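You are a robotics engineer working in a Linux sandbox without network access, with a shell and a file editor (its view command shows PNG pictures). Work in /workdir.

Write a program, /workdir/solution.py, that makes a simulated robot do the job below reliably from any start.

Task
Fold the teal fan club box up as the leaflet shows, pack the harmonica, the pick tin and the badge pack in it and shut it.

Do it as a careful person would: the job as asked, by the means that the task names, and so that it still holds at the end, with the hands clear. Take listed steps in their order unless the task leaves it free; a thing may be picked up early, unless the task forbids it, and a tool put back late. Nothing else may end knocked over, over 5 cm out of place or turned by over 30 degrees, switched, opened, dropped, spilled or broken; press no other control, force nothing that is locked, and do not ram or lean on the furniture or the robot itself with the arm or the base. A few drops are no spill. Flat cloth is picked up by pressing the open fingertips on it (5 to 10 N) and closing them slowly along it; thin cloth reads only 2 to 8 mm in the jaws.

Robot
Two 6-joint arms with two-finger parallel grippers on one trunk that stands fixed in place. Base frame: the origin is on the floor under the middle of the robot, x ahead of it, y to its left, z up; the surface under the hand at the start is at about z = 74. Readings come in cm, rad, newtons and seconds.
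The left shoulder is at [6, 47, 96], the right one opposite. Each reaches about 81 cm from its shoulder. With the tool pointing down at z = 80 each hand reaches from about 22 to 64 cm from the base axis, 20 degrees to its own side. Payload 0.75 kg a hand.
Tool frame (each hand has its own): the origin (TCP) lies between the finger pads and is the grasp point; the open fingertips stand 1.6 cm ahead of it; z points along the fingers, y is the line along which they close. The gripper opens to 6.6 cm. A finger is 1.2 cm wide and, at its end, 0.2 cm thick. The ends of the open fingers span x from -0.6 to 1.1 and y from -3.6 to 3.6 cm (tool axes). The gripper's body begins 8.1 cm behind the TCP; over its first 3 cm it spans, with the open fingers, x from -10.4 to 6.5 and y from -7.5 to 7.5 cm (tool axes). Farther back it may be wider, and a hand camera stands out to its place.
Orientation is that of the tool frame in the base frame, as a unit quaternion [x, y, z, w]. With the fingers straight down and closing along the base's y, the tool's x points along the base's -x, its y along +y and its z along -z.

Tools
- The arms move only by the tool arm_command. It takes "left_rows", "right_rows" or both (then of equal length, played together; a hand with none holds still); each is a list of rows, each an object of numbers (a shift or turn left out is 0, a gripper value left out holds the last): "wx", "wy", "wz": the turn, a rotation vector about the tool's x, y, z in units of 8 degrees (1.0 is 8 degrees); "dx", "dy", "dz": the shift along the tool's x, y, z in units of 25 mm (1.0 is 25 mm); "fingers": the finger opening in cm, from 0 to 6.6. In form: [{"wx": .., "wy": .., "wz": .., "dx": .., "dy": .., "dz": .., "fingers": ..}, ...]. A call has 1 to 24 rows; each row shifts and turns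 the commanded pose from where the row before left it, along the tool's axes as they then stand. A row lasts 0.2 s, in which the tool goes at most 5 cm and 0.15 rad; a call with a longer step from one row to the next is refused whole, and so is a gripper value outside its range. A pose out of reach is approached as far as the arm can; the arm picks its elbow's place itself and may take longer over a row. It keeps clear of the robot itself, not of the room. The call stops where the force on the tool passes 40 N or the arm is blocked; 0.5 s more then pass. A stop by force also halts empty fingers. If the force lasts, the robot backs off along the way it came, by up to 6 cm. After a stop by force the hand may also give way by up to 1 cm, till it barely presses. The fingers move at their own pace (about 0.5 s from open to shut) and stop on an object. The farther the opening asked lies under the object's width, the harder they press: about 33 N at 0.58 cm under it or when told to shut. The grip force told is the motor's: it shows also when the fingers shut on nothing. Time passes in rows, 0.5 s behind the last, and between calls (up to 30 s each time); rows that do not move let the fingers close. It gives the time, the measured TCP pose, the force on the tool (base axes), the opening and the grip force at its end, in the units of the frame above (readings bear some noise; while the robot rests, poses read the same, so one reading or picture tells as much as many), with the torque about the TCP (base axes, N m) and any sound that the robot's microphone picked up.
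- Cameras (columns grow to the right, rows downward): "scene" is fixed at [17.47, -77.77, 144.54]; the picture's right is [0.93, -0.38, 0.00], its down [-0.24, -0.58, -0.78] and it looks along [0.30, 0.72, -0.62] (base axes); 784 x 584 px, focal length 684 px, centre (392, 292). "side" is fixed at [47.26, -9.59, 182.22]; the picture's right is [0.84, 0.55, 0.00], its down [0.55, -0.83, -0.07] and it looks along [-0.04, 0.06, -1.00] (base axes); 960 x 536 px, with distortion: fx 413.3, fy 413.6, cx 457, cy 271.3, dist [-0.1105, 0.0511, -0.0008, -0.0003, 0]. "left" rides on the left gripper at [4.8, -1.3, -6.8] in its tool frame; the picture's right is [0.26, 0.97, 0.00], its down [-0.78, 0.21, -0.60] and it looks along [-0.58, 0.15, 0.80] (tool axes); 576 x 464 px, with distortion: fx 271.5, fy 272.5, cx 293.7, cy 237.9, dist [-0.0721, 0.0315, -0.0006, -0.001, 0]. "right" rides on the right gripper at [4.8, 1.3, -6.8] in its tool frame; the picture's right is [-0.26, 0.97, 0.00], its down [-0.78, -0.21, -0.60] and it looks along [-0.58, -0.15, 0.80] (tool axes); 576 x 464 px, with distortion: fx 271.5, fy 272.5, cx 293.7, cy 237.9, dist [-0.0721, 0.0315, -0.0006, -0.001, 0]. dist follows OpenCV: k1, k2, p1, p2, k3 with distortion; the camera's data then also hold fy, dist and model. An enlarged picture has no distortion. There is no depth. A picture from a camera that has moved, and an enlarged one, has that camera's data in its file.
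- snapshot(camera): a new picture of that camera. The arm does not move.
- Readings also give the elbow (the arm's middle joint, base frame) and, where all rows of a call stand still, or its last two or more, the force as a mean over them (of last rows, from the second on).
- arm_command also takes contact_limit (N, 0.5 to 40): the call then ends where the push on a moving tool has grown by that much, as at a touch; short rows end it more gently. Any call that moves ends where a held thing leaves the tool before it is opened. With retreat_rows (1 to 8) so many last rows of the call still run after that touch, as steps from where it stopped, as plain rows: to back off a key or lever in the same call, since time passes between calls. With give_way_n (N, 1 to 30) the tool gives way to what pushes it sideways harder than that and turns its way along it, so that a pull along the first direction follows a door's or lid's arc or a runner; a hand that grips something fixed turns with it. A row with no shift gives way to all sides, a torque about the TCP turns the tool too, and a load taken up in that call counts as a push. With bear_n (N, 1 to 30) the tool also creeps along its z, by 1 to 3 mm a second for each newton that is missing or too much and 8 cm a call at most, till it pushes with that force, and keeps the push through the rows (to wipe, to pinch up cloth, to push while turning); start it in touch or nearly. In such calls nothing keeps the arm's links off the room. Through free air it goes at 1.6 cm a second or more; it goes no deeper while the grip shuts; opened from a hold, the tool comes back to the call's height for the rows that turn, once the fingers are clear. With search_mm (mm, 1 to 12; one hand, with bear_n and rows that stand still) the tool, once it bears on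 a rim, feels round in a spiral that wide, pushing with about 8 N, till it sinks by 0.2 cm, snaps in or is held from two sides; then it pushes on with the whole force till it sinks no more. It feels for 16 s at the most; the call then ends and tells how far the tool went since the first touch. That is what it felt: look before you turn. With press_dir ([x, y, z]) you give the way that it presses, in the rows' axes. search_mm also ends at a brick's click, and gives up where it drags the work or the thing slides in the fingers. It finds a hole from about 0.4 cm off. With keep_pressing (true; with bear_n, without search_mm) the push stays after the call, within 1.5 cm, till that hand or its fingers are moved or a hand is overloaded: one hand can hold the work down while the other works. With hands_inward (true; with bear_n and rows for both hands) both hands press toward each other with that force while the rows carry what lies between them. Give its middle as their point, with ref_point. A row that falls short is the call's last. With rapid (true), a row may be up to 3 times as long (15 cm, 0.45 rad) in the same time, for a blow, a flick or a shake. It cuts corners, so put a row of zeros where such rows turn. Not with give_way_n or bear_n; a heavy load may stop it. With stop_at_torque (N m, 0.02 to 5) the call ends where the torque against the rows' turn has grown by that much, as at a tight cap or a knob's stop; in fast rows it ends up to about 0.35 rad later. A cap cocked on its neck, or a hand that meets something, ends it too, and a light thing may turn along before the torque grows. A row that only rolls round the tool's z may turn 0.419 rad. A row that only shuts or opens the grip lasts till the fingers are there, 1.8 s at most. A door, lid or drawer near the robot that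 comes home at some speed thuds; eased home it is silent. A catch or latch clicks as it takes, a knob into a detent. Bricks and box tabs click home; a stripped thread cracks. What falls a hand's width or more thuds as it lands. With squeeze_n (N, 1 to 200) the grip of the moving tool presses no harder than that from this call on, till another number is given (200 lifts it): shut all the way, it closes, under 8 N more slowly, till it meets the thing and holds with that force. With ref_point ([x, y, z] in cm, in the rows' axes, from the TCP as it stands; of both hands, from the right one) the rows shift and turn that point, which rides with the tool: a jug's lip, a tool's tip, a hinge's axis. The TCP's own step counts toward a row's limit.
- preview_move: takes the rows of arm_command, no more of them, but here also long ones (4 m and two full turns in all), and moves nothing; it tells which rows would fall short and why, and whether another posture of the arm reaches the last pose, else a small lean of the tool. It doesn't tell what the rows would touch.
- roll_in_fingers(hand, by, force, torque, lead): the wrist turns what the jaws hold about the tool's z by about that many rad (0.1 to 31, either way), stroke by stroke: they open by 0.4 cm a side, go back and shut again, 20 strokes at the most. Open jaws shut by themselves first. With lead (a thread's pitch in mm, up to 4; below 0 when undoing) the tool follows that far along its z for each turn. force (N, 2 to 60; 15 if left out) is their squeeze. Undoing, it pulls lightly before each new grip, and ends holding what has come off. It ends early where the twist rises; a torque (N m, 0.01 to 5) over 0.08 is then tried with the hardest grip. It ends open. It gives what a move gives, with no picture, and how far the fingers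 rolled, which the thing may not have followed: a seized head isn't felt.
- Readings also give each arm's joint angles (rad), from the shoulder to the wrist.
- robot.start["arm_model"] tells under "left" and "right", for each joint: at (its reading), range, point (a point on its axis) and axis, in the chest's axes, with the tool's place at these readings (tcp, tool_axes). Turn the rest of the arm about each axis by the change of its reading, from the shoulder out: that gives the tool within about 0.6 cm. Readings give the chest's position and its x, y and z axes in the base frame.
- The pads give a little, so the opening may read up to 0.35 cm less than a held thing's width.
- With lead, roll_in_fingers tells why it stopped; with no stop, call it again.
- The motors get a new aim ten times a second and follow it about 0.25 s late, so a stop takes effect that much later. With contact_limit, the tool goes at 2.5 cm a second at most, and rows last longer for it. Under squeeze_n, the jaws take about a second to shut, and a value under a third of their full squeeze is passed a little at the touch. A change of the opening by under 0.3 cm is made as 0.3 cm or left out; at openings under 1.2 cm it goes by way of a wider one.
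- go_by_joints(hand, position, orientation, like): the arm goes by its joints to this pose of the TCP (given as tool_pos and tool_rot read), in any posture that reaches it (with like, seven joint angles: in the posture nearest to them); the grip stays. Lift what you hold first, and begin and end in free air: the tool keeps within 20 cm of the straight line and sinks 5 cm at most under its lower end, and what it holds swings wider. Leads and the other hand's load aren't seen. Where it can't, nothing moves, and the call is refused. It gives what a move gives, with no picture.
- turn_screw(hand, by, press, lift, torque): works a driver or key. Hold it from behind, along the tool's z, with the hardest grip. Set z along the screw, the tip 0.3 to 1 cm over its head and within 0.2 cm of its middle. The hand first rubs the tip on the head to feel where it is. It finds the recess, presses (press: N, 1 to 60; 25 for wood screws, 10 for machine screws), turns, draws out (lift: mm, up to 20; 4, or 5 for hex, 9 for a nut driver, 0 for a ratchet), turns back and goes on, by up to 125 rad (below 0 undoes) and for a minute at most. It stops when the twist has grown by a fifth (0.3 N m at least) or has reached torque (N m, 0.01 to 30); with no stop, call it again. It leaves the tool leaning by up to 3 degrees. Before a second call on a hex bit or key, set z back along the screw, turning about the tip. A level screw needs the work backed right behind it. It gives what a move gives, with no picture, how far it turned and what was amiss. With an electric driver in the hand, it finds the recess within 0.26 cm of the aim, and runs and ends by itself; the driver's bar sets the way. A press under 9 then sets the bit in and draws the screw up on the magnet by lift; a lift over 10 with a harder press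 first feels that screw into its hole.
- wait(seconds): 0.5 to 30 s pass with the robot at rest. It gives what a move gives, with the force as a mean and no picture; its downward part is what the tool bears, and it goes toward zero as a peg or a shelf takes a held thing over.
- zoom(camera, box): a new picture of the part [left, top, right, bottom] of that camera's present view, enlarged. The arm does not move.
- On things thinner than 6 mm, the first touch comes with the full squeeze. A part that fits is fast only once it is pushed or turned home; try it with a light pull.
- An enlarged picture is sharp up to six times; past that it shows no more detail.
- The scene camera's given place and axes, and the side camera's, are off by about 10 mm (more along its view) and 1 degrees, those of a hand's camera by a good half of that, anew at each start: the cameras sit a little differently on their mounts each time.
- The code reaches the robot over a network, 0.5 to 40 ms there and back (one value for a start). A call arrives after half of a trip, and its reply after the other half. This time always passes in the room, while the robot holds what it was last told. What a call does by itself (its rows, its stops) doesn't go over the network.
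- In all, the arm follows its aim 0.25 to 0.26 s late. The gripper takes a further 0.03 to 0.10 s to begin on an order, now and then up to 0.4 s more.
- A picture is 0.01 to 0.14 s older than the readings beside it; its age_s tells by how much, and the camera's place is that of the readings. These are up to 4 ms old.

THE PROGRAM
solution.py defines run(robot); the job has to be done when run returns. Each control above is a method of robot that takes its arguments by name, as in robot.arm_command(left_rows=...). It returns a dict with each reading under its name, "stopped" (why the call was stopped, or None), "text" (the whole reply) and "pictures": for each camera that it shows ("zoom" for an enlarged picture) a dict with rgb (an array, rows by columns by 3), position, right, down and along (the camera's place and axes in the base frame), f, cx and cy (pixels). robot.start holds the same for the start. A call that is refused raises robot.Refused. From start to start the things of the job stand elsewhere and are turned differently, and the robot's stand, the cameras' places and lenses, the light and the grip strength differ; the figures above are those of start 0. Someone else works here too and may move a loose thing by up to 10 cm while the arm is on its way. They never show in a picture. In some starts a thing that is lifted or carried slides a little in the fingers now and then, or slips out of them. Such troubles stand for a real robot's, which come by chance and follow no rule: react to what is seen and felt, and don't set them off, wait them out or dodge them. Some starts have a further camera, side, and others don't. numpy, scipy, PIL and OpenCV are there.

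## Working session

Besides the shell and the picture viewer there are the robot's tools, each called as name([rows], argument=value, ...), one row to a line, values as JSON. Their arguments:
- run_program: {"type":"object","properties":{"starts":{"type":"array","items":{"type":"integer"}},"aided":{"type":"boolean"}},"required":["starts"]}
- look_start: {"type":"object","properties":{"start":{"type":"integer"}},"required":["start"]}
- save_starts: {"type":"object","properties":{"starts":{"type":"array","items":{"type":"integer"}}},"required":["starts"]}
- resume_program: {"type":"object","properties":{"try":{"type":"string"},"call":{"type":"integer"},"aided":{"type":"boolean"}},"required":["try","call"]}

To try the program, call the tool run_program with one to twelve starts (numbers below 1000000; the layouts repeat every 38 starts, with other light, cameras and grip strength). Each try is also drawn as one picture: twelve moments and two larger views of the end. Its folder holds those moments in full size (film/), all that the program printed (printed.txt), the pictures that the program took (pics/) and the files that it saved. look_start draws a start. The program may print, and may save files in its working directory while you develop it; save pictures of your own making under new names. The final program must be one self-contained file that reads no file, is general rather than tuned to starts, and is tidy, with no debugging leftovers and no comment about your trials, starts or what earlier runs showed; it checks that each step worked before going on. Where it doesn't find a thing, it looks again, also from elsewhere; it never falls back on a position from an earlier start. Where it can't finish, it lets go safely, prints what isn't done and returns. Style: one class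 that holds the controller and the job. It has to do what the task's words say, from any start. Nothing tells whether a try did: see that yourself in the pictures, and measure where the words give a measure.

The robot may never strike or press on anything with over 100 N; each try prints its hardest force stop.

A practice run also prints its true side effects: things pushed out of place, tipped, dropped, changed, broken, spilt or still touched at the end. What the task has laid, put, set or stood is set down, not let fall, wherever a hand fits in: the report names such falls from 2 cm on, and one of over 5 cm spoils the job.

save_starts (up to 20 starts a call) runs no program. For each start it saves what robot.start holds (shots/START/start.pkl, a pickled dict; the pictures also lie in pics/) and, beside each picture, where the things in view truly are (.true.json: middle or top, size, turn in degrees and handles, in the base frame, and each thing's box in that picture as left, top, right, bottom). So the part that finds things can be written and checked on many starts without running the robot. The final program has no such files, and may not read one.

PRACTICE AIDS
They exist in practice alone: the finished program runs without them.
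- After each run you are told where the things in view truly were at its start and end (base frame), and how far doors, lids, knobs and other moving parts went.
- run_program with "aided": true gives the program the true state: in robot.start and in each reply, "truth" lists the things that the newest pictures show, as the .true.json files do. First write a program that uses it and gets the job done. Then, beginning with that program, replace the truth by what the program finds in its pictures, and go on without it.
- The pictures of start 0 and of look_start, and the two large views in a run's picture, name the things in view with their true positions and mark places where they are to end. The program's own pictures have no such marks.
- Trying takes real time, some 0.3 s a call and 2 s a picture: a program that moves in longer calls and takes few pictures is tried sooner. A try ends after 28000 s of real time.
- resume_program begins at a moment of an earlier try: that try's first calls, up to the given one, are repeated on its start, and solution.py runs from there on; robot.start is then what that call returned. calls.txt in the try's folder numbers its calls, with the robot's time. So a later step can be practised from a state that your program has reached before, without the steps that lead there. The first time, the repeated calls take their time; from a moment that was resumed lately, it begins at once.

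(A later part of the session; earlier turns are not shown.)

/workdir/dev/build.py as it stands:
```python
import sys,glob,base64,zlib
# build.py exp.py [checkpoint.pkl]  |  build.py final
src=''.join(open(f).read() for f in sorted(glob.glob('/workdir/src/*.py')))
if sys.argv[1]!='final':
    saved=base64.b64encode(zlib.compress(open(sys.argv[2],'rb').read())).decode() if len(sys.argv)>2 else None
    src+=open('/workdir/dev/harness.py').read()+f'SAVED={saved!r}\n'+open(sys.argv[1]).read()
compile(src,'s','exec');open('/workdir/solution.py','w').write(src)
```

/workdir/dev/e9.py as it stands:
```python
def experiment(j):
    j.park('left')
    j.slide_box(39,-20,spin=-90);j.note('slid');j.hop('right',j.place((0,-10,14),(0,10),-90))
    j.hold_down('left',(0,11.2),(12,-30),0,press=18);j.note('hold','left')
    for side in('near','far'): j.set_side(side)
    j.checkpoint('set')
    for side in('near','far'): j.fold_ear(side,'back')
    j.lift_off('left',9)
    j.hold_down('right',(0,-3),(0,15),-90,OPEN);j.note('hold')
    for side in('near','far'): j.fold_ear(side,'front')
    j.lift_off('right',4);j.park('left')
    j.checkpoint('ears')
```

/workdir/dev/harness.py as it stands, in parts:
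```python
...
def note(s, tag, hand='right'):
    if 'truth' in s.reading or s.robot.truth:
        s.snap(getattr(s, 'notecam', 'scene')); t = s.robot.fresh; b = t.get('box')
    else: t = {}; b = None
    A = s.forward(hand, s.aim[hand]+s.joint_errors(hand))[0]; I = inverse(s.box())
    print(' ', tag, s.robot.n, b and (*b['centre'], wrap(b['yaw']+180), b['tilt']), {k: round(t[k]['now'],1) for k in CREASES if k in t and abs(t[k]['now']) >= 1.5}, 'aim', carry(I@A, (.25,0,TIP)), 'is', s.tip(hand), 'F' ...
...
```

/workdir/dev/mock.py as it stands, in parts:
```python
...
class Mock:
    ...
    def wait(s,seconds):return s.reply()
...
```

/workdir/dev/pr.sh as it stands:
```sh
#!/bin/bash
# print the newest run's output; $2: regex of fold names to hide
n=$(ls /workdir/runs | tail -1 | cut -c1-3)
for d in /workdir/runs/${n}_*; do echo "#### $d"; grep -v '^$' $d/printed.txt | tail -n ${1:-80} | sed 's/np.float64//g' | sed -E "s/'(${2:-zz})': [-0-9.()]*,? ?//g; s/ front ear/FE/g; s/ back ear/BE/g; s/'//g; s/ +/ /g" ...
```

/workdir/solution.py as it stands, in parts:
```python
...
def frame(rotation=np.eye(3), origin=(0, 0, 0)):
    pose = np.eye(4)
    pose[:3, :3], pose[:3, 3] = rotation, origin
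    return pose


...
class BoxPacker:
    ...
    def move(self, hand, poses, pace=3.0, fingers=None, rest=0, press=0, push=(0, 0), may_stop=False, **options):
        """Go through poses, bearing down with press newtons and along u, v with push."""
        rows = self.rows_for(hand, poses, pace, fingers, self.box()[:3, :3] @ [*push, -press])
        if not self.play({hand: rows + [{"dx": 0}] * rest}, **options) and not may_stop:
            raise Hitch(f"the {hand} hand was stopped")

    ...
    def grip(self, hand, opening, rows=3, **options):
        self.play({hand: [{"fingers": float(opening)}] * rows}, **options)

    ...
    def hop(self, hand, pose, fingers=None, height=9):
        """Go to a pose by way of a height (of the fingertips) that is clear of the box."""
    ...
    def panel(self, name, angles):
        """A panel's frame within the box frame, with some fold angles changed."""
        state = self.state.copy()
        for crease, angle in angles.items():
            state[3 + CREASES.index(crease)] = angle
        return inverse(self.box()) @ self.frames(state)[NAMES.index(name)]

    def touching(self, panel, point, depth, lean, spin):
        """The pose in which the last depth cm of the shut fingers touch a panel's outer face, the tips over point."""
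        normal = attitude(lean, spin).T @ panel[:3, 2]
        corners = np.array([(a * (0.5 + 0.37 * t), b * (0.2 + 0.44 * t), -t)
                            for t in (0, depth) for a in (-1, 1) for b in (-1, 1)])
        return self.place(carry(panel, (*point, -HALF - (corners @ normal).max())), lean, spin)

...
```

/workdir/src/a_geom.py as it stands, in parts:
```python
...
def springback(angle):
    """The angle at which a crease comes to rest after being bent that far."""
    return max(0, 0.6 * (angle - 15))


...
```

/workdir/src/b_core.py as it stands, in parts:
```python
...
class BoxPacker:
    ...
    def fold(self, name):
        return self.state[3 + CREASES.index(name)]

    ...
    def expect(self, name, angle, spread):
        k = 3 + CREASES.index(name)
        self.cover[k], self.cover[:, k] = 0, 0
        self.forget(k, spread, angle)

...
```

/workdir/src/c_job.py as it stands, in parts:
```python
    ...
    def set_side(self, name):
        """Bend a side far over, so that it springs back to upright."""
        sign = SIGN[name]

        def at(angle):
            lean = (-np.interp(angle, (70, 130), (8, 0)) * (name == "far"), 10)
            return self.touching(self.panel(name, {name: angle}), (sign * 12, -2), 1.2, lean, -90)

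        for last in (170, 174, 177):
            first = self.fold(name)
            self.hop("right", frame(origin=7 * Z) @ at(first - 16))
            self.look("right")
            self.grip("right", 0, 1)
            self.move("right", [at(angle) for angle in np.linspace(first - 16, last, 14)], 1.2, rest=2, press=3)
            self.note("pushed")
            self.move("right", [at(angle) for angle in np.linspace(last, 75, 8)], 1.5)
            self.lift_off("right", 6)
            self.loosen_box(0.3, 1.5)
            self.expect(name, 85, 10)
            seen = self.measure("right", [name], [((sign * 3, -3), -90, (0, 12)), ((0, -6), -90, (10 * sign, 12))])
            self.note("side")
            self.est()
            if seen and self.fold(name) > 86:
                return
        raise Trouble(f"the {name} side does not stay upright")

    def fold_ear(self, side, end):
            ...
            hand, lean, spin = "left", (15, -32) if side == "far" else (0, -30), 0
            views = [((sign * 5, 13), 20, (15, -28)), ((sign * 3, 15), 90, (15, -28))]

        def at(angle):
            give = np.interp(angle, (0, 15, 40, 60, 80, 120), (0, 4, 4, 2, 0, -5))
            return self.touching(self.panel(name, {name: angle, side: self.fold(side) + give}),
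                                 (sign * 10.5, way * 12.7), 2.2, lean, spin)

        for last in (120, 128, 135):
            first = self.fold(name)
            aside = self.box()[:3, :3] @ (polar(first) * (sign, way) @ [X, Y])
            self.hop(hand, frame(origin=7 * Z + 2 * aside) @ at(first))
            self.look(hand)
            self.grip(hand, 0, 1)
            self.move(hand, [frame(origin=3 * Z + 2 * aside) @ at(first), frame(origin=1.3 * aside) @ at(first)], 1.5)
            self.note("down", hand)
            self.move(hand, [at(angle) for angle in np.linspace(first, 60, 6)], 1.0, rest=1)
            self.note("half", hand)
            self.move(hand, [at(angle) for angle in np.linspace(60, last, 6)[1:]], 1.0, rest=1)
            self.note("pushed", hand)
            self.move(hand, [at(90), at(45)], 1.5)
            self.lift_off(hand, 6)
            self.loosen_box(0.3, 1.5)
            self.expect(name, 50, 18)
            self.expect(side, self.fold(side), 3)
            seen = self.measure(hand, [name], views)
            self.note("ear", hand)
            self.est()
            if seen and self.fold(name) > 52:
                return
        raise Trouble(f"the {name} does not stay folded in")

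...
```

View /workdir/runs/034_start2/film.png

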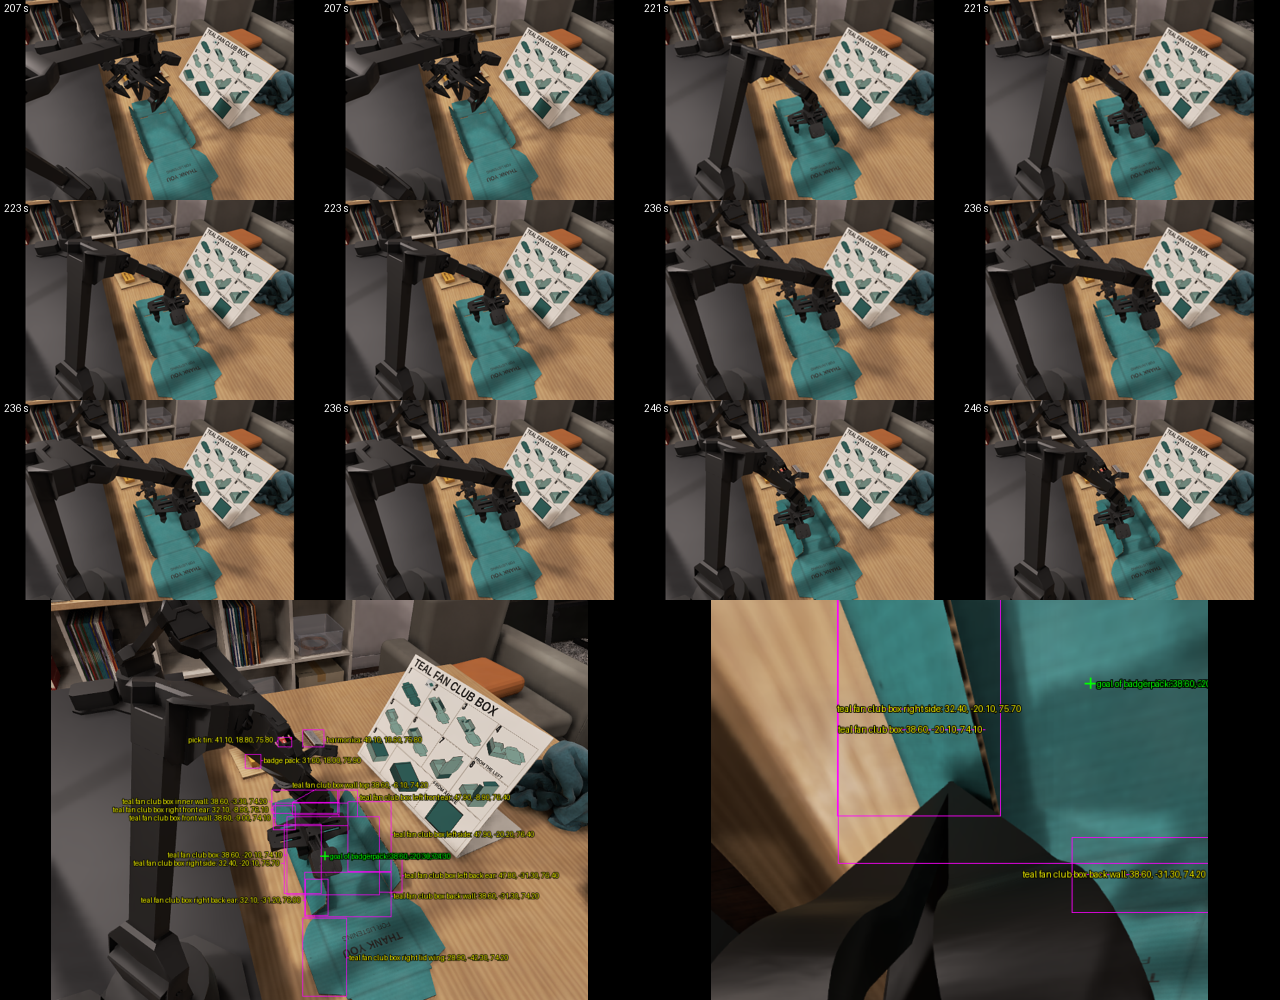

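```bash
cd /workdir; python3 - <<'E'
p='src/c_job.py';s=open(p).read()
s=s.replace('''        """Bend a side far over, so that it springs back to upright."""''','''        """Bend a side over till its ears meet the flat walls, so that it springs back less far."""''')
s=s.replace("for last in (170, 174, 177):","for last in (148, 153, 158):")
s=s.replace("np.linspace(first - 16, last, 14)], 1.2, rest=2, press=3)\n            self.note(\"pushed\")","np.linspace(first - 16, last, 14)], 1.2, rest=2, may_stop=True)\n            self.note(\"pushed\")\n            if name == 'near': self.reading = self.robot.wait(seconds=30)")
s=s.replace("np.linspace(last, 75, 8)], 1.5)","np.linspace(last - 10, 60, 8)], 1.5)")
s=s.replace("self.expect(name, 85, 10)","self.expect(name, 72, 8)").replace("if seen and self.fold(name) > 86:","if seen and self.fold(name) > 68:")
s=s.replace("for last in (120, 128, 135):","for last in (140, 148, 155) if end == \"back\" else (115, 125, 135):")
s=s.replace("(0, 15, 40, 60, 80, 120), (0, 4, 4, 2, 0, -5))","(0, 15, 40, 60, 80, 120, 155), (0, 5, 6, 3, 0, -5, -9))")
s=s.replace("self.expect(name, 50, 18)","self.expect(name, springback(last) - 5, 15)")
open(p,'w').write(s)
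E
python3 dev/build.py dev/e9.py runs/025_start2/ck_hold.pkl; python3 dev/mock.py 2
```

```text
== checkpoint set call 194 t 55.60000000000001
Traceback (most recent call last):
  File "<string>", line 1125, in run
  File "<string>", line 1147, in experiment
  File "<string>", line 986, in fold_ear
  File "<string>", line 520, in move
  File "<string>", line 510, in rows_for
  File "<string>", line 486, in trace
Hitch: the left hand cannot reach [51.3 -6.4 77.3] 238 111
```

resume_program(try="025_start2", call=154, aided=true)

```text
start 2: the program ran to its end; ended at 358 s after 93 calls; force stops 0; side effects: w box front is still touched; picture: runs/035_start2/film.png
truly, at the start (base frame, cm): teal fan club box middle [39.8, -9.8, 74.1], turned 174.0 degrees; harmonica middle [49.1, 19.6, 75.8], turned 95.0 degrees; teal fan club box inside top [39.8, -9.9, 74.3], turned 174.0 degrees; pick tin middle [41.1, 18.8, 75.8], turned 95.0 degrees; badge pack middle [31.6, 18.0, 75.9], turned 95.0 degrees; teal fan club box right side middle [29.2, -8.7, 74.1], turned to -0.0 degrees (shut 90.0, open 0.0); teal fan club box right front ear middle [30.3, 2.5, 74.1], turned to -0.0 degrees (shut 90.0, open 0.0); teal fan club box right back ear middle [28.1, -19.8, 74.1], turned to 0.0 degrees (shut 90.0, open 0.0); picking board middle [39.6, 18.7, 74.4], turned 95.0 degrees; teal fan club box front wall middle [40.9, 1.3, 74.1], turned to -0.0 degrees (shut 90.0, open 0.0); teal fan club box back wall middle [38.7, -20.9, 74.1], turned to -0.0 degrees (shut 90.0, open 0.0); teal fan club box wall top middle [41.2, 4.2, 74.1], turned to -0.0 degrees (shut 90.0, open 0.0); teal fan club box inner wall middle [41.5, 7.0, 74.1], turned to 0.0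 degrees (shut 90.0, open 0.0); teal fan club box left side middle [50.4, -10.8, 74.1], turned to -0.0 degrees (shut 90.0, open 0.0); teal fan club box right lid wing middle [28.0, -30.9, 74.1], turned to 0.0 degrees (shut 90.0, open 0.0); teal fan club box left front ear middle [51.5, 0.4, 74.1], turned to -0.0 degrees (shut 90.0, open 0.0)
truly, at the end (base frame, cm): teal fan club box middle [40.4, -19.9, 74.2], turned -175.0 degrees; harmonica middle [49.1, 19.6, 75.8], turned 95.0 degrees; teal fan club box inside top [40.4, -20.1, 74.3], turned -175.0 degrees; pick tin middle [41.1, 18.8, 75.8], turned 95.0 degrees; badge pack middle [31.6, 18.0, 75.9], turned 95.0 degrees; teal fan club box front wall middle [39.3, -8.8, 74.1], turned to 0.0 degrees (shut 90.0, open 0.0); teal fan club box wall top middle [39.1, -6.0, 74.1], turned to 0.7 degrees (shut 90.0, open 0.0); teal fan club box inner wall middle [38.8, -3.2, 74.2], turned to -0.0 degrees (shut 90.0, open 0.0); teal fan club box right front ear middle [30.7, -9.6, 76.6], turned to -7.1 degrees (shut 90.0, open 0.0); teal fan club box left front ear middle [48.3, -7.9, 76.5], turned to -0.2 degrees (shut 90.0, open 0.0); teal fan club box right side middle [32.1, -20.7, 76.7], turned to 86.3 degrees (shut 90.0, open 0.0); teal fan club box right back ear middle [33.3, -31.8, 76.7], turned to 3.6 degrees (shut 90.0, open 0.0); teal fan club box back wall middle [41.4, -31.1, 74.2], turned to -0.2 degrees (shut 90.0, open 0.0); teal fan club box left side middle [49.3, -19.1, 76.5], turned to 70.7 degrees (shut 90.0, open 0.0); teal fan club box left back ear middle [50.3, -30.2, 76.5], turned to -0.1 degrees (shut 90.0, open 0.0); teal fan club box lid middle [42.4, -41.7, 74.2], turned to 0.1 degrees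 (shut 90.0, open 0.0)
truly, parts that move: teal fan club box right side turns from 90 (shut) to 0 (open) degrees: -0 at the start, -0 to 144.6 on the way, 86.3 at the end; teal fan club box right front ear turns from 90 (shut) to 0 (open) degrees: -0 at the start, -19.1 to 0.3 on the way, -7.1 at the end; teal fan club box right back ear turns from 90 (shut) to 0 (open) degrees: 0 at the start, -19.5 to 16.5 on the way, 3.6 at the end; teal fan club box front wall turns from 90 (shut) to 0 (open) degrees: -0 at the start, -0.1 to 1.9 on the way, 0 at the end; teal fan club box back wall turns from 90 (shut) to 0 (open) degrees: -0 at the start, -8.6 to 0.1 on the way, -0.2 at the end; teal fan club box wall top turns from 90 (shut) to 0 (open) degrees: -0 at the start, -0 to 0.7 on the way, 0.7 at the end; teal fan club box inner wall turns from 90 (shut) to 0 (open) degrees: 0 at the start, 0 to 0 on the way, -0 at the end; teal fan club box left side turns from 90 (shut) to 0 (open) degrees: -0 at the start, -0 to 134.4 on the way, 70.7 at the end
```

```bash
cd /workdir; dev/pr.sh 80
```

```text
#### /workdir/runs/035_start2
 slid 165 (38.5, -20.0, 74.1, 0.0, 0) {near: 63.9, far: 64.2} aim [ 0.1 -3.01 7. ] is [ 0.17 -2.96 6.83] F [ 0. -0. -4.] w 6.59 0.0
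 hold 173 (38.5, -20.1, 74.2, 0.0, 0) {near: 63.9, far: 64.2} aim [-0. 11.2 0.25] is [-0.02 11.28 0.38] F [-8. 12. 27.] w 0.0 20.9
 pushed 178 (38.6, -20.1, 74.1, 0.0, 0) {near: 140.4, nearFE: -6.7, nearBE: -6.1, far: 64.2} aim [-5.06 -2. 2.32] is [-5.32 -1.92 2.44] F [-9. -7. 14.] w 0.0 3.3
 side 185 (38.7, -20.2, 74.2, 0.0, 0) {near: 86.3, nearFE: -7.2, nearBE: -7.3, far: 64.2} aim [-3.19 -2.75 11. ] is [-3.14 -2.81 10.89] F [-4. -3. -1.] w 6.59 0.1
 est [ 39.3 -20.15 0.19] {near: (86.8), far: (64.7)}
 pushed 190 (38.6, -20.3, 74.1, 0.0, 0) {near: 86.3, nearFE: -7.1, nearBE: -7.3, far: 134.4} aim [ 5.06 -2. 2.32] is [ 5.79 -2.37 2.71] F [7. 1. 2.] w 0.0 2.0
 side 196 (38.6, -20.3, 74.1, 0.0, 0) {near: 86.3, nearFE: -7.1, nearBE: -7.3, far: 71.0} aim [ 3.08 -2.86 11. ] is [ 2.98 -2.74 11.03] F [ 7. 3. -2.] w 6.59 0.0
 est [ 39.3 -20.29 -0.31] {near: (86.5), far: (71.9)}
== checkpoint set call 196 t 297.7
 down 201 (38.6, -20.3, 74.1, 0.0, 0) {near: 86.3, nearFE: -7.1, nearBE: -7.3, far: 71.0} aim [-11.06 -12.69 2.26] is [-11.04 -12.65 2.19] F [-3. -2. 3.] w 0.0 6.5
 half 203 (39.0, -20.2, 74.4, 1.0, 2) {front: 1.9, back: -8.6, lid: 6.7, near: 120.8, nearFE: -7.1, nearBE: 16.5, far: 70.9} aim [ -5.19 -11.91 2.37] is [ -5.65 -12.61 2.02] F [-9. -7. 4.] w 0.0 6.4
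 pushed 205 (40.3, -19.9, 74.1, 5.0, 0) {near: 113.6, nearFE: -7.1, far: 70.8} aim [-4.83 -5.84 3.02] is [-4.87 -6.01 2.85] F [-4. -3. 2.] w 0.0 5.6
 ear 213 (40.4, -19.9, 74.2, 5.0, 0) {near: 86.3, nearFE: -7.1, nearBE: 3.7, far: 70.8} aim [-2.04 -3. 11. ] is [-2.13 -3.11 10.71] F [-7. -2. -1.] w 6.59 0.2
 est [ 40.98 -19.82 5.52] {near: (86.5), nearBE: (70.0), far: (71.4)}
 down 218 (40.4, -19.9, 74.2, 5.0, 0) {near: 86.3, nearFE: -7.1, nearBE: 3.7} aim [ -5.09 -12.47 2.47] is [ -4.81 -12.43 2.43] F [-0. -0. 3.] w 0.0 7.2
 half 220 (40.4, -19.9, 74.2, 5.0, 0) {near: 86.3, nearFE: -7.1, nearBE: 3.7} aim [ -5.19 -11.91 2.38] is [ -5. -11.91 2.31] F [ 5. 2. -3.] w 0.0 7.5
 pushed 222 (40.4, -19.9, 74.2, 5.0, 0) {near: 86.3, nearFE: -7.1, nearBE: 3.7, far: 70.8} aim [-5.33 -5.28 2.98] is [-5.19 -5.29 2.84] F [ 6. 2. -3.] w 0.0 7.2
 ear 230 (40.4, -19.9, 74.2, 5.0, 0) {near: 86.3, nearFE: -7.1, nearBE: 3.6, far: 70.8} aim [-2. -2.99 11. ] is [-1.95 -3.08 10.76] F [-6. -2. 1.] w 6.59 0.0
 est [ 41. -19.83 5.5 ] {near: (86.4), nearBE: (74.8), far: (71.3)}
 down 235 (40.4, -19.9, 74.2, 5.0, 0) {near: 86.3, nearFE: -7.1, nearBE: 3.6} aim [ -4.77 -12.13 2.53] is [ -4.73 -12.29 2.44] F [ 1. -1. 2.] w 0.0 4.6
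 half 237 (40.4, -19.9, 74.2, 5.0, 0) {near: 86.3, nearFE: -7.1, nearBE: 3.6} aim [ -5.19 -11.91 2.38] is [ -5.08 -11.98 2.37] F [ 6. 2. -4.] w 0.0 5.2
 pushed 239 (40.4, -19.9, 74.2, 5.0, 0) {near: 86.3, nearFE: -7.1, nearBE: 3.6, far: 70.7} aim [-5.85 -4.85 2.92] is [-5.76 -4.87 2.88] F [ 5. 3. -3.] w 0.0 5.5
 ear 247 (40.4, -19.9, 74.2, 5.0, 0) {near: 86.3, nearFE: -7.1, nearBE: 3.6, far: 70.7} aim [-2.01 -3. 11. ] is [-2.11 -3.24 10.89] F [-6. -2. 0.] w 6.59 0.0
 est [ 41. -19.84 5.51] {near: (86.4), nearBE: (79.0), far: (71.2)}
Traceback (most recent call last):
 File "solution.py", line 1125, in run
 try: experiment(j)
 ~~~~~~~~~~^^^
 File "solution.py", line 1144, in experiment
 for side in(near,far): j.fold_ear(side,back)
 ~~~~~~~~~~^^^^^^^^^^^^^
 File "solution.py", line 1002, in fold_ear
 raise Trouble(f"the {name} does not stay folded in")
<run_path>.Trouble: the nearBE does not stay folded in
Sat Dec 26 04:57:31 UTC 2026
```

```bash
cd /workdir; grep -h -E "^ +(down|half|pushed|ear) " runs/026_start2/printed.txt runs/027_start2/printed.txt | sed 's/np.float64//g; s/ front ear/FE/g; s/ back ear/BE/g; s/ \+/ /g' | tr -d "'" | cut -c1-200 | head -40; grep -n "give = " runs/027_start2/solution.py
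cat > dev/e11.py <<'E'
def experiment(j):
    name, sign = 'far', 1
    def at(angle):
        lean = (-np.interp(angle, (70, 130), (8, 0)), 10)
        return j.touching(j.panel(name, {name: angle}), (sign * 12, -2), 1.2, lean, -90)
    j.hop('right', frame(origin=7 * Z) @ at(55)); j.grip('right', 0, 1); j.move('right', [at(55)], 1.2)
    for last, dwell in ((112, 0), (112, 30), (112, 60), (138, 0), (138, 5), (138, 10), (138, 30), (138, 60)):
        j.move('right', [at(a) for a in np.linspace(55, last, 8)], 1.2, rest=1); j.note(f'pushed {last}')
        for k in range(0, dwell, 30): j.reading = j.robot.wait(seconds=min(30, dwell))
        if dwell: j.note(f' after {dwell}')
        j.move('right', [at(a) for a in np.linspace(last, 55, 8)], 1.5, rest=1); j.note('  rest')
E
python3 dev/build.py dev/e11.py runs/035_start2/ck_set.pkl; python3 dev/mock.py 2
```

```text
 down 175 (39.6, -19.7, 74.1, 3.0, 0) {near: 28.3, nearBE: -2.1, far: 64.2} aim [-12.65 -11.57 0.45] is [-12.85 -11.49 0.58] F [-2. 3. 6.] w 2.22 0.0
 half 177 (39.7, -19.7, 74.2, 4.0, 0) {near: 83.9, nearBE: 35.3, far: 64.2} aim [ -5.99 -12.14 2.99] is [ -6.08 -12.22 3. ] F [-6. -2. 1.] w 0.0 4.4
 pushed 179 (39.7, -19.7, 74.2, 4.0, 0) {near: 54.9, nearBE: 133.2, far: 64.2} aim [-6.12 -6.84 4.35] is [-6.06 -7.01 4.33] F [-2. -3. 1.] w 0.0 4.2
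 ear 185 (39.7, -19.8, 74.2, 4.0, 0) {near: 54.8, nearBE: 67.3, far: 64.2} aim [-6.11 -4.52 11. ] is [-5.96 -4.64 10.96] F [-6. -3. 0.] w 6.59 0.0
 down 196 (39.7, -19.7, 74.1, 4.0, 0) {near: 54.8, nearBE: 67.2, far: 64.2} aim [-12.71 11.57 -0.14] is [-12.61 11.63 -0.05] F [0. 1. 6.] w 0.0 21.1
 half 198 (39.7, -19.7, 74.1, 4.0, 0) {near: 72.5, nearFE: 51.0, nearBE: 67.2, far: 64.2} aim [-6.04 11.51 3.38] is [-6.35 11.53 2.97] F [-6. 9. 2.] w 0.0 21.0
 pushed 200 (39.7, -19.7, 74.1, 4.0, 0) {near: 55.3, nearFE: 118.4, nearBE: 67.2, far: 64.2} aim [-6.81 6.53 4.45] is [-6.44 6.84 4.18] F [-4. 12. 1.] w 0.0 20.8
 ear 208 (39.7, -19.7, 74.1, 4.0, 0) {near: 55.5, nearFE: 59.2, nearBE: 67.2, far: 64.2} aim [-3.01 15. 11. ] is [-2.93 14.99 10.8 ] F [ 4. -8. -2.] w 6.59 0.2
 down 236 (35.1, -19.6, 74.1, 0.0, 0) {near: 55.5, nearFE: 58.3, far: 50.7} aim [ 12.44 -11.65 0.54] is [ 12.33 -11.83 0.3 ] F [0. 1. 1.] w 0.33 0.1
 half 238 (35.1, -19.6, 74.3, 0.0, 1) {nearFE: 58.3, nearBE: 66.7, far: 88.5, farBE: 33.5} aim [ 5.91 -11.98 3.02] is [ 6.13 -12.26 2.92] F [ 9. 0. -4.] w 0.0 20.3
 pushed 240 (35.1, -19.6, 74.2, 0.0, 0) {near: 55.5, nearFE: 58.3, nearBE: 66.7, far: 67.1, farBE: 137.1} aim [ 6.04 -7.04 4.42] is [ 6.09 -7.26 4.3 ] F [-7. -4. 1.] w 0.0 20.3
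 ear 246 (35.1, -19.6, 74.1, 0.0, 0) {near: 55.5, nearFE: 58.3, nearBE: 66.7, far: 62.1, farBE: 69.9} aim [ 5.85 -4.35 11. ] is [ 5.61 -4.3 11.13] F [ 7. 3. -2.] w 6.59 0.1
 down 257 (35.1, -19.6, 74.1, 0.0, 0) {near: 55.5, nearFE: 58.3, nearBE: 66.7, far: 62.2, farFE: 1.9, farBE: 69.9} aim [12.77 11.54 0.23] is [12.93 11.68 0.41] F [ 3. -3. 3.] w 0.0 21.4
 half 259 (35.1, -19.6, 74.1, 0.0, 0) {near: 55.5, nearFE: 58.3, nearBE: 66.7, far: 76.5, farFE: 49.9, farBE: 69.9} aim [ 5.82 11.64 3.15] is [ 6.29 11.89 3.41] F [ 1. -1. -5.] w 0.0 21.0
 pushed 261 (35.1, -19.6, 74.1, 0.0, 0) {near: 55.5, nearFE: 58.3, nearBE: 66.7, far: 59.2, farFE: 120.1, farBE: 69.9} aim [6.44 6.48 4.29] is [6.54 6.69 4.02] F [-7. 11. 3.] w 0.0 20.8
 ear 267 (35.1, -19.5, 74.1, 0.0, 0) {near: 55.5, nearFE: 58.3, nearBE: 66.7, far: 59.1, farFE: 59.9, farBE: 69.9} aim [ 4.9 12.97 11. ] is [ 4.85 13.02 11.16] F [ 5. -8. -3.] w 6.59 0.1
902:            give = np.interp(angle, (0, 15, 40, 60, 80, 120), (0, 5, 11, 11, 5, -10))
MOCK call 197 after  hands/stand/table/card/items [99.   11.79  2.79  0.79 22.1 ]
ok 223 41
```

resume_program(try="035_start2", call=196, aided=true)

```text
start 2: the program ran to its end; ended at 542 s after 49 calls; force stops 0; side effects: w box front is still touched; picture: runs/036_start2/film.png
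truly, at the start (base frame, cm): teal fan club box middle [39.8, -9.8, 74.1], turned 174.0 degrees; harmonica middle [49.1, 19.6, 75.8], turned 95.0 degrees; teal fan club box inside top [39.8, -9.9, 74.3], turned 174.0 degrees; pick tin middle [41.1, 18.8, 75.8], turned 95.0 degrees; badge pack middle [31.6, 18.0, 75.9], turned 95.0 degrees; teal fan club box right side middle [29.2, -8.7, 74.1], turned to -0.0 degrees (shut 90.0, open 0.0); teal fan club box right front ear middle [30.3, 2.5, 74.1], turned to -0.0 degrees (shut 90.0, open 0.0); teal fan club box right back ear middle [28.1, -19.8, 74.1], turned to 0.0 degrees (shut 90.0, open 0.0); picking board middle [39.6, 18.7, 74.4], turned 95.0 degrees; teal fan club box front wall middle [40.9, 1.3, 74.1], turned to -0.0 degrees (shut 90.0, open 0.0); teal fan club box back wall middle [38.7, -20.9, 74.1], turned to -0.0 degrees (shut 90.0, open 0.0); teal fan club box wall top middle [41.2, 4.2, 74.1], turned to -0.0 degrees (shut 90.0, open 0.0); teal fan club box inner wall middle [41.5, 7.0, 74.1], turned to 0.0 degrees (shut 90.0, open 0.0); teal fan club box left side middle [50.4, -10.8, 74.1], turned to -0.0 degrees (shut 90.0, open 0.0); teal fan club box right lid wing middle [28.0, -30.9, 74.1], turned to 0.0 degrees (shut 90.0, open 0.0); teal fan club box left front ear middle [51.5, 0.4, 74.1], turned to -0.0 degrees (shut 90.0, open 0.0)
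truly, at the end (base frame, cm): teal fan club box middle [38.3, -20.5, 74.1], turned 178.0 degrees; harmonica middle [49.1, 19.6, 75.8], turned 95.0 degrees; teal fan club box inside top [38.3, -20.6, 74.3], turned 178.0 degrees; pick tin middle [41.1, 18.8, 75.8], turned 95.0 degrees; badge pack middle [31.6, 18.0, 75.9], turned 95.0 degrees; teal fan club box front wall middle [38.7, -9.3, 74.1], turned to -0.1 degrees (shut 90.0, open 0.0); teal fan club box wall top middle [38.8, -6.5, 74.1], turned to 0.7 degrees (shut 90.0, open 0.0); teal fan club box left side middle [47.3, -20.8, 76.5], turned to 71.3 degrees (shut 90.0, open 0.0); teal fan club box inner wall middle [38.9, -3.7, 74.2], turned to -0.0 degrees (shut 90.0, open 0.0); teal fan club box right front ear middle [30.0, -9.0, 76.6], turned to -7.1 degrees (shut 90.0, open 0.0); teal fan club box left front ear middle [47.6, -9.5, 76.5], turned to -0.2 degrees (shut 90.0, open 0.0); teal fan club box left back ear middle [46.9, -31.9, 76.5], turned to -0.1 degrees (shut 90.0, open 0.0); teal fan club box right side middle [30.0, -20.2, 76.7], turned to 86.1 degrees (shut 90.0, open 0.0); teal fan club box back wall middle [37.9, -31.6, 74.2], turned to -0.0 degrees (shut 90.0, open 0.0); teal fan club box left lid wing middle [47.2, -42.9, 74.2], turned to 0.2 degrees (shut 90.0, open 0.0); teal fan club box right back ear middle [29.3, -31.3, 76.6], turned to -7.2 degrees (shut 90.0, open 0.0)
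truly, parts that move: teal fan club box right side turns from 90 (shut) to 0 (open) degrees: -0 at the start, -0 to 144.6 on the way, 86.1 at the end; teal fan club box right front ear turns from 90 (shut) to 0 (open) degrees: -0 at the start, -19.1 to 0.3 on the way, -7.1 at the end; teal fan club box right back ear turns from 90 (shut) to 0 (open) degrees: 0 at the start, -19.5 to 0.3 on the way, -7.2 at the end; teal fan club box front wall turns from 90 (shut) to 0 (open) degrees: -0 at the start, -0.1 to 0.5 on the way, -0.1 at the end; teal fan club box back wall turns from 90 (shut) to 0 (open) degrees: -0 at the start, -0.9 to 0.1 on the way, -0 at the end; teal fan club box wall top turns from 90 (shut) to 0 (open) degrees: -0 at the start, -0 to 0.7 on the way, 0.7 at the end; teal fan club box inner wall turns from 90 (shut) to 0 (open) degrees: 0 at the start, 0 to 0 on the way, -0 at the end; teal fan club box left side turns from 90 (shut) to 0 (open) degrees: -0 at the start, -0 to 134.4 on the way, 71.3 at the end
```

```bash
cd /workdir; dev/pr.sh 80 "near.*ear|near"
```

```text
#### /workdir/runs/036_start2
 pushed 112 201 (38.6, -20.3, 74.2, 0.0, 0) {far: 108.0} aim [ 7.07 -2. 3.72] is [ 7.34 -2.14 3.65] F [10. 5. -4.] w 0.0 6.3
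 rest 203 (38.6, -20.3, 74.1, 0.0, 0) {far: 71.0} aim [11.52 -2. 2.34] is [11.47 -2.03 2.16] F [-8. -3. 3.] w 0.0 6.5
 pushed 112 205 (38.6, -20.3, 74.2, 0.0, 0) {far: 105.6} aim [ 7.07 -2. 3.72] is [ 7.58 -2.3 3.63] F [10. 3. -3.] w 0.0 6.6
 after 30 207 (38.6, -20.4, 74.2, -1.0, 1) {far: 105.9} aim [ 7.07 -2. 3.72] is [ 7.45 -2.3 3.88] F [ 3. -0. -3.] w 0.0 6.5
 rest 209 (38.6, -20.4, 74.1, -1.0, 0) {far: 71.0} aim [11.52 -2. 2.34] is [11.59 -2.24 2.19] F [-8. -3. 0.] w 0.0 6.2
 pushed 112 211 (38.6, -20.4, 74.2, -1.0, 0) {far: 107.1} aim [ 7.07 -2. 3.72] is [ 7.38 -2.29 3.68] F [10. 4. -3.] w 0.0 6.5
 after 60 214 (38.5, -20.4, 74.2, -1.0, 0) {far: 104.6} aim [ 7.07 -2. 3.72] is [ 7.4 -2.33 4.15] F [ 2. 1. -1.] w 0.0 6.7
 rest 216 (38.5, -20.4, 74.1, -1.0, 0) {far: 71.0} aim [11.52 -2. 2.34] is [11.49 -2.16 2.18] F [-8. -3. 1.] w 0.0 6.8
 pushed 138 218 (38.5, -20.4, 74.1, -1.0, 0) {far: 124.5} aim [ 5.52 -2. 2.84] is [ 6.23 -2.36 3.12] F [9. 4. 2.] w 0.0 6.6
 rest 220 (38.5, -20.4, 74.1, -1.0, 0) {far: 71.0} aim [11.52 -2. 2.34] is [11.56 -2.28 2.11] F [-9. -3. 1.] w 0.0 6.5
 pushed 138 222 (38.5, -20.4, 74.2, -1.0, 0) {far: 125.1} aim [ 5.52 -2. 2.84] is [ 6.19 -2.4 3.12] F [10. 3. -3.] w 0.0 6.7
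 after 5 224 (38.5, -20.4, 74.2, -1.0, 0) {far: 125.1} aim [ 5.52 -2. 2.84] is [ 6.14 -2.42 3.17] F [8. 1. 0.] w 0.0 6.4
 rest 226 (38.5, -20.4, 74.1, -1.0, 0) {far: 71.0} aim [11.52 -2. 2.34] is [11.43 -2.27 2.15] F [-9. -3. 1.] w 0.0 6.5
 pushed 138 228 (38.5, -20.4, 74.1, -1.0, 0) {far: 124.2} aim [ 5.52 -2. 2.84] is [ 6.22 -2.38 3.16] F [ 8. 3. -0.] w 0.0 6.0
 after 10 230 (38.5, -20.4, 74.1, -1.0, 0) {far: 124.2} aim [ 5.52 -2. 2.84] is [ 6.16 -2.4 3.19] F [ 6. 2. -0.] w 0.0 6.3
 rest 232 (38.5, -20.4, 74.1, -1.0, 0) {far: 71.0} aim [11.52 -2. 2.34] is [11.45 -2.22 2.08] F [-8. -4. 2.] w 0.0 6.5
 pushed 138 234 (38.5, -20.4, 74.1, -1.0, 0) {far: 125.8} aim [ 5.52 -2. 2.84] is [ 6.14 -2.28 3.08] F [ 9. 4. -0.] w 0.0 6.4
 after 30 236 (38.4, -20.4, 74.1, -1.0, 0) {far: 125.0} aim [ 5.52 -2. 2.84] is [ 6. -2.38 3.25] F [4. 1. 0.] w 0.0 6.1
 rest 238 (38.4, -20.4, 74.1, -1.0, 0) {far: 71.3} aim [11.52 -2. 2.34] is [11.47 -2.26 2.15] F [-9. -3. 2.] w 0.0 6.3
 pushed 138 240 (38.4, -20.5, 74.1, -1.0, 0) {far: 125.1} aim [ 5.52 -2. 2.84] is [ 6.08 -2.24 3.11] F [ 8. 3. -0.] w 0.0 6.7
 after 60 243 (38.3, -20.5, 74.1, -2.0, 0) {far: 122.4} aim [ 5.52 -2. 2.84] is [ 6.01 -2.33 3.34] F [ 3. -0. 1.] w 0.0 6.6
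 rest 245 (38.3, -20.5, 74.1, -2.0, 0) {far: 71.3} aim [11.52 -2. 2.34] is [11.44 -2.21 2.08] F [-7. -3. 1.] w 0.0 6.5
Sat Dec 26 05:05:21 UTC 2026
```

```bash
cd /workdir; sed -i 's/for last, dwell in .*/for last, dwell in ((150, 0), (150, 10), (157, 0), (157, 10), (163, 0), (163, 10), (168, 0), (168, 10)):/; s/1.2, rest=1); j.note(f.pushed/1.2, rest=1, may_stop=True); j.note(f'"'"'pushed/' dev/e11.py; cat dev/e11.py; python3 dev/build.py dev/e11.py runs/035_start2/ck_set.pkl; python3 dev/mock.py 2
```

```text
def experiment(j):
    name, sign = 'far', 1
    def at(angle):
        lean = (-np.interp(angle, (70, 130), (8, 0)), 10)
        return j.touching(j.panel(name, {name: angle}), (sign * 12, -2), 1.2, lean, -90)
    j.hop('right', frame(origin=7 * Z) @ at(55)); j.grip('right', 0, 1); j.move('right', [at(55)], 1.2)
    for last, dwell in ((150, 0), (150, 10), (157, 0), (157, 10), (163, 0), (163, 10), (168, 0), (168, 10)):
        j.move('right', [at(a) for a in np.linspace(55, last, 8)], 1.2, rest=1, may_stop=True); j.note(f'pushed {last}')
        for k in range(0, dwell, 30): j.reading = j.robot.wait(seconds=min(30, dwell))
        if dwell: j.note(f' after {dwell}')
        j.move('right', [at(a) for a in np.linspace(last, 55, 8)], 1.5, rest=1); j.note('  rest')
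MOCK call 197 after  hands/stand/table/card/items [99.   11.79  2.79  0.79 22.1 ]
ok 219 47
```

resume_program(try="035_start2", call=196, aided=true)

```text
start 2: the program ran to its end; ended at 391 s after 43 calls; force stops 0; side effects: w box front is still touched; picture: runs/037_start2/film.png
truly, at the start (base frame, cm): teal fan club box middle [39.8, -9.8, 74.1], turned 174.0 degrees; harmonica middle [49.1, 19.6, 75.8], turned 95.0 degrees; teal fan club box inside top [39.8, -9.9, 74.3], turned 174.0 degrees; pick tin middle [41.1, 18.8, 75.8], turned 95.0 degrees; badge pack middle [31.6, 18.0, 75.9], turned 95.0 degrees; teal fan club box right side middle [29.2, -8.7, 74.1], turned to -0.0 degrees (shut 90.0, open 0.0); teal fan club box right front ear middle [30.3, 2.5, 74.1], turned to -0.0 degrees (shut 90.0, open 0.0); teal fan club box right back ear middle [28.1, -19.8, 74.1], turned to 0.0 degrees (shut 90.0, open 0.0); picking board middle [39.6, 18.7, 74.4], turned 95.0 degrees; teal fan club box front wall middle [40.9, 1.3, 74.1], turned to -0.0 degrees (shut 90.0, open 0.0); teal fan club box back wall middle [38.7, -20.9, 74.1], turned to -0.0 degrees (shut 90.0, open 0.0); teal fan club box wall top middle [41.2, 4.2, 74.1], turned to -0.0 degrees (shut 90.0, open 0.0); teal fan club box inner wall middle [41.5, 7.0, 74.1], turned to 0.0 degrees (shut 90.0, open 0.0); teal fan club box left side middle [50.4, -10.8, 74.1], turned to -0.0 degrees (shut 90.0, open 0.0); teal fan club box right lid wing middle [28.0, -30.9, 74.1], turned to 0.0 degrees (shut 90.0, open 0.0); teal fan club box left front ear middle [51.5, 0.4, 74.1], turned to -0.0 degrees (shut 90.0, open 0.0)
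truly, at the end (base frame, cm): teal fan club box middle [38.3, -20.5, 74.2], turned 178.0 degrees; harmonica middle [49.1, 19.6, 75.8], turned 95.0 degrees; teal fan club box inside top [38.3, -20.6, 74.3], turned 178.0 degrees; pick tin middle [41.1, 18.8, 75.8], turned 95.0 degrees; badge pack middle [31.6, 18.0, 75.9], turned 95.0 degrees; teal fan club box front wall middle [38.7, -9.3, 74.1], turned to -0.0 degrees (shut 90.0, open 0.0); teal fan club box wall top middle [38.8, -6.5, 74.1], turned to 0.7 degrees (shut 90.0, open 0.0); teal fan club box left side middle [46.7, -20.7, 76.7], turned to 85.5 degrees (shut 90.0, open 0.0); teal fan club box inner wall middle [38.8, -3.7, 74.2], turned to -0.0 degrees (shut 90.0, open 0.0); teal fan club box right front ear middle [30.0, -9.0, 76.6], turned to -7.1 degrees (shut 90.0, open 0.0); teal fan club box left front ear middle [47.1, -9.5, 76.6], turned to -2.4 degrees (shut 90.0, open 0.0); teal fan club box left back ear middle [46.5, -31.8, 76.6], turned to -3.1 degrees (shut 90.0, open 0.0); teal fan club box right side middle [30.0, -20.2, 76.7], turned to 86.2 degrees (shut 90.0, open 0.0); teal fan club box back wall middle [38.0, -31.6, 74.2], turned to -0.1 degrees (shut 90.0, open 0.0); teal fan club box left lid wing middle [47.3, -42.9, 74.2], turned to 0.3 degrees (shut 90.0, open 0.0); teal fan club box right back ear middle [29.3, -31.3, 76.6], turned to -7.2 degrees (shut 90.0, open 0.0)
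truly, parts that move: teal fan club box right side turns from 90 (shut) to 0 (open) degrees: -0 at the start, -0 to 86.3 on the way, 86.2 at the end; teal fan club box right front ear turns from 90 (shut) to 0 (open) degrees: -0 at the start, -7.1 to -0 on the way, -7.1 at the end; teal fan club box right back ear turns from 90 (shut) to 0 (open) degrees: 0 at the start, -7.3 to 0 on the way, -7.2 at the end; teal fan club box front wall turns from 90 (shut) to 0 (open) degrees: -0 at the start, -0.1 to -0 on the way, -0 at the end; teal fan club box back wall turns from 90 (shut) to 0 (open) degrees: -0 at the start, -0.1 to 0.1 on the way, -0.1 at the end; teal fan club box wall top turns from 90 (shut) to 0 (open) degrees: -0 at the start, -0 to 0.7 on the way, 0.7 at the end; teal fan club box inner wall turns from 90 (shut) to 0 (open) degrees: 0 at the start, 0 to 0 on the way, -0 at the end; teal fan club box left side turns from 90 (shut) to 0 (open) degrees: -0 at the start, -0 to 143.6 on the way, 85.5 at the end
```

```bash
cd /workdir; dev/pr.sh 80 "near [a-z]* ear|near"
```

```text
#### /workdir/runs/037_start2
 pushed 150 201 (38.6, -20.3, 74.1, 0.0, 0) {far: 135.6} aim [ 4.98 -2. 2.21] is [ 5.8 -2.23 2.67] F [8. 2. 4.] w 0.0 6.2
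 rest 203 (38.6, -20.3, 74.1, 0.0, 0) {far: 74.3} aim [11.52 -2. 2.34] is [11.5 -2.07 2.17] F [-8. -3. 1.] w 0.0 7.1
 pushed 150 205 (38.6, -20.3, 74.1, -1.0, 0) {far: 136.5, farFE: -2.4, farBE: -2.2} aim [ 4.98 -2. 2.21] is [ 5.83 -2.23 2.57] F [8. 2. 2.] w 0.0 6.8
 after 10 207 (38.6, -20.3, 74.1, -1.0, 0) {far: 136.5, farFE: -2.7, farBE: -2.9} aim [ 4.98 -2. 2.21] is [ 5.78 -2.27 2.58] F [6. 1. 1.] w 0.0 6.2
 rest 209 (38.6, -20.3, 74.1, -1.0, 0) {far: 81.1} aim [11.52 -2. 2.34] is [11.61 -2.19 2.15] F [-8. -3. 1.] w 0.0 6.2
 pushed 157 211 (38.6, -20.3, 74.1, -1.0, 0) {far: 138.5, farFE: -4.0, farBE: -3.5} aim [ 4.73 -2. 1.79] is [ 5.74 -2.14 2.43] F [ 6. -1. 11.] w 0.0 6.3
 rest 213 (38.6, -20.3, 74.1, -1.0, 0) {far: 81.7} aim [11.52 -2. 2.34] is [11.58 -2.12 2.14] F [-6. -2. 2.] w 0.0 6.2
 pushed 157 215 (38.6, -20.4, 74.1, -1.0, 0) {far: 137.3, farFE: -2.8, farBE: -2.4} aim [ 4.73 -2. 1.79] is [ 5.84 -2.21 2.43] F [6. 0. 9.] w 0.0 6.2
 after 10 217 (38.6, -20.4, 74.1, -1.0, 0) {far: 141.0, farFE: -9.9, farBE: -10.1} aim [ 4.73 -2. 1.79] is [ 5.67 -2.21 2.27] F [4. 1. 9.] w 0.0 6.0
 rest 219 (38.6, -20.4, 74.1, -1.0, 0) {far: 83.8} aim [11.52 -2. 2.34] is [11.52 -2.11 2.16] F [-9. -3. 1.] w 0.0 6.5
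 pushed 163 221 (38.6, -20.4, 74.1, -1.0, 0) {far: 138.8, farFE: -4.4, farBE: -3.7} aim [ 4.55 -2. 1.4 ] is [ 5.76 -2.2 2.39] F [ 6. 0. 12.] w 0.0 6.4
 rest 223 (38.5, -20.4, 74.1, -1.0, 0) {far: 83.8} aim [11.52 -2. 2.34] is [11.43 -2.24 2.18] F [-8. -4. 2.] w 0.0 5.9
 pushed 163 225 (38.5, -20.4, 74.1, -1.0, 0) {far: 139.0, farFE: -4.5, farBE: -3.9} aim [ 4.55 -2. 1.4 ] is [ 5.76 -2.14 2.24] F [ 7. 1. 14.] w 0.0 6.5
 after 10 227 (38.5, -20.4, 74.1, -1.0, 0) {far: 142.9, farFE: -13.9, farBE: -14.1} aim [ 4.55 -2. 1.4 ] is [ 5.64 -2.15 2.06] F [ 5. 2. 10.] w 0.0 6.1
 rest 229 (38.4, -20.4, 74.2, -1.0, 0) {far: 85.0} aim [11.52 -2. 2.34] is [11.52 -2.08 2.12] F [-8. -4. 2.] w 0.0 5.8
 pushed 168 231 (38.4, -20.4, 74.1, -1.0, 0) {far: 139.4, farFE: -5.2, farBE: -4.6} aim [ 4.44 -2. 1.07] is [ 5.8 -2.19 2.14] F [ 6. -0. 15.] w 0.0 6.0
 rest 233 (38.4, -20.5, 74.2, -2.0, 0) {far: 85.0} aim [11.52 -2. 2.34] is [11.52 -2.04 2.21] F [-8. -3. 2.] w 0.0 6.1
 pushed 168 235 (38.4, -20.5, 74.1, -2.0, 0) {far: 139.0, farFE: -4.7, farBE: -4.1} aim [ 4.44 -2. 1.07] is [ 5.79 -2.11 2.17] F [ 7. 1. 14.] w 0.0 6.2
 after 10 237 (38.4, -20.5, 74.1, -2.0, 0) {far: 143.6, farFE: -15.6, farBE: -16.1} aim [ 4.44 -2. 1.07] is [ 5.6 -2.1 1.94] F [ 5. 1. 12.] w 0.0 6.1
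 rest 239 (38.3, -20.5, 74.2, -2.0, 0) {far: 85.5, farFE: -2.4, farBE: -3.1} aim [11.52 -2. 2.34] is [11.5 -2.02 2.27] F [-8. -4. 2.] w 0.0 6.1
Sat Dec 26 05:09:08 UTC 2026
```

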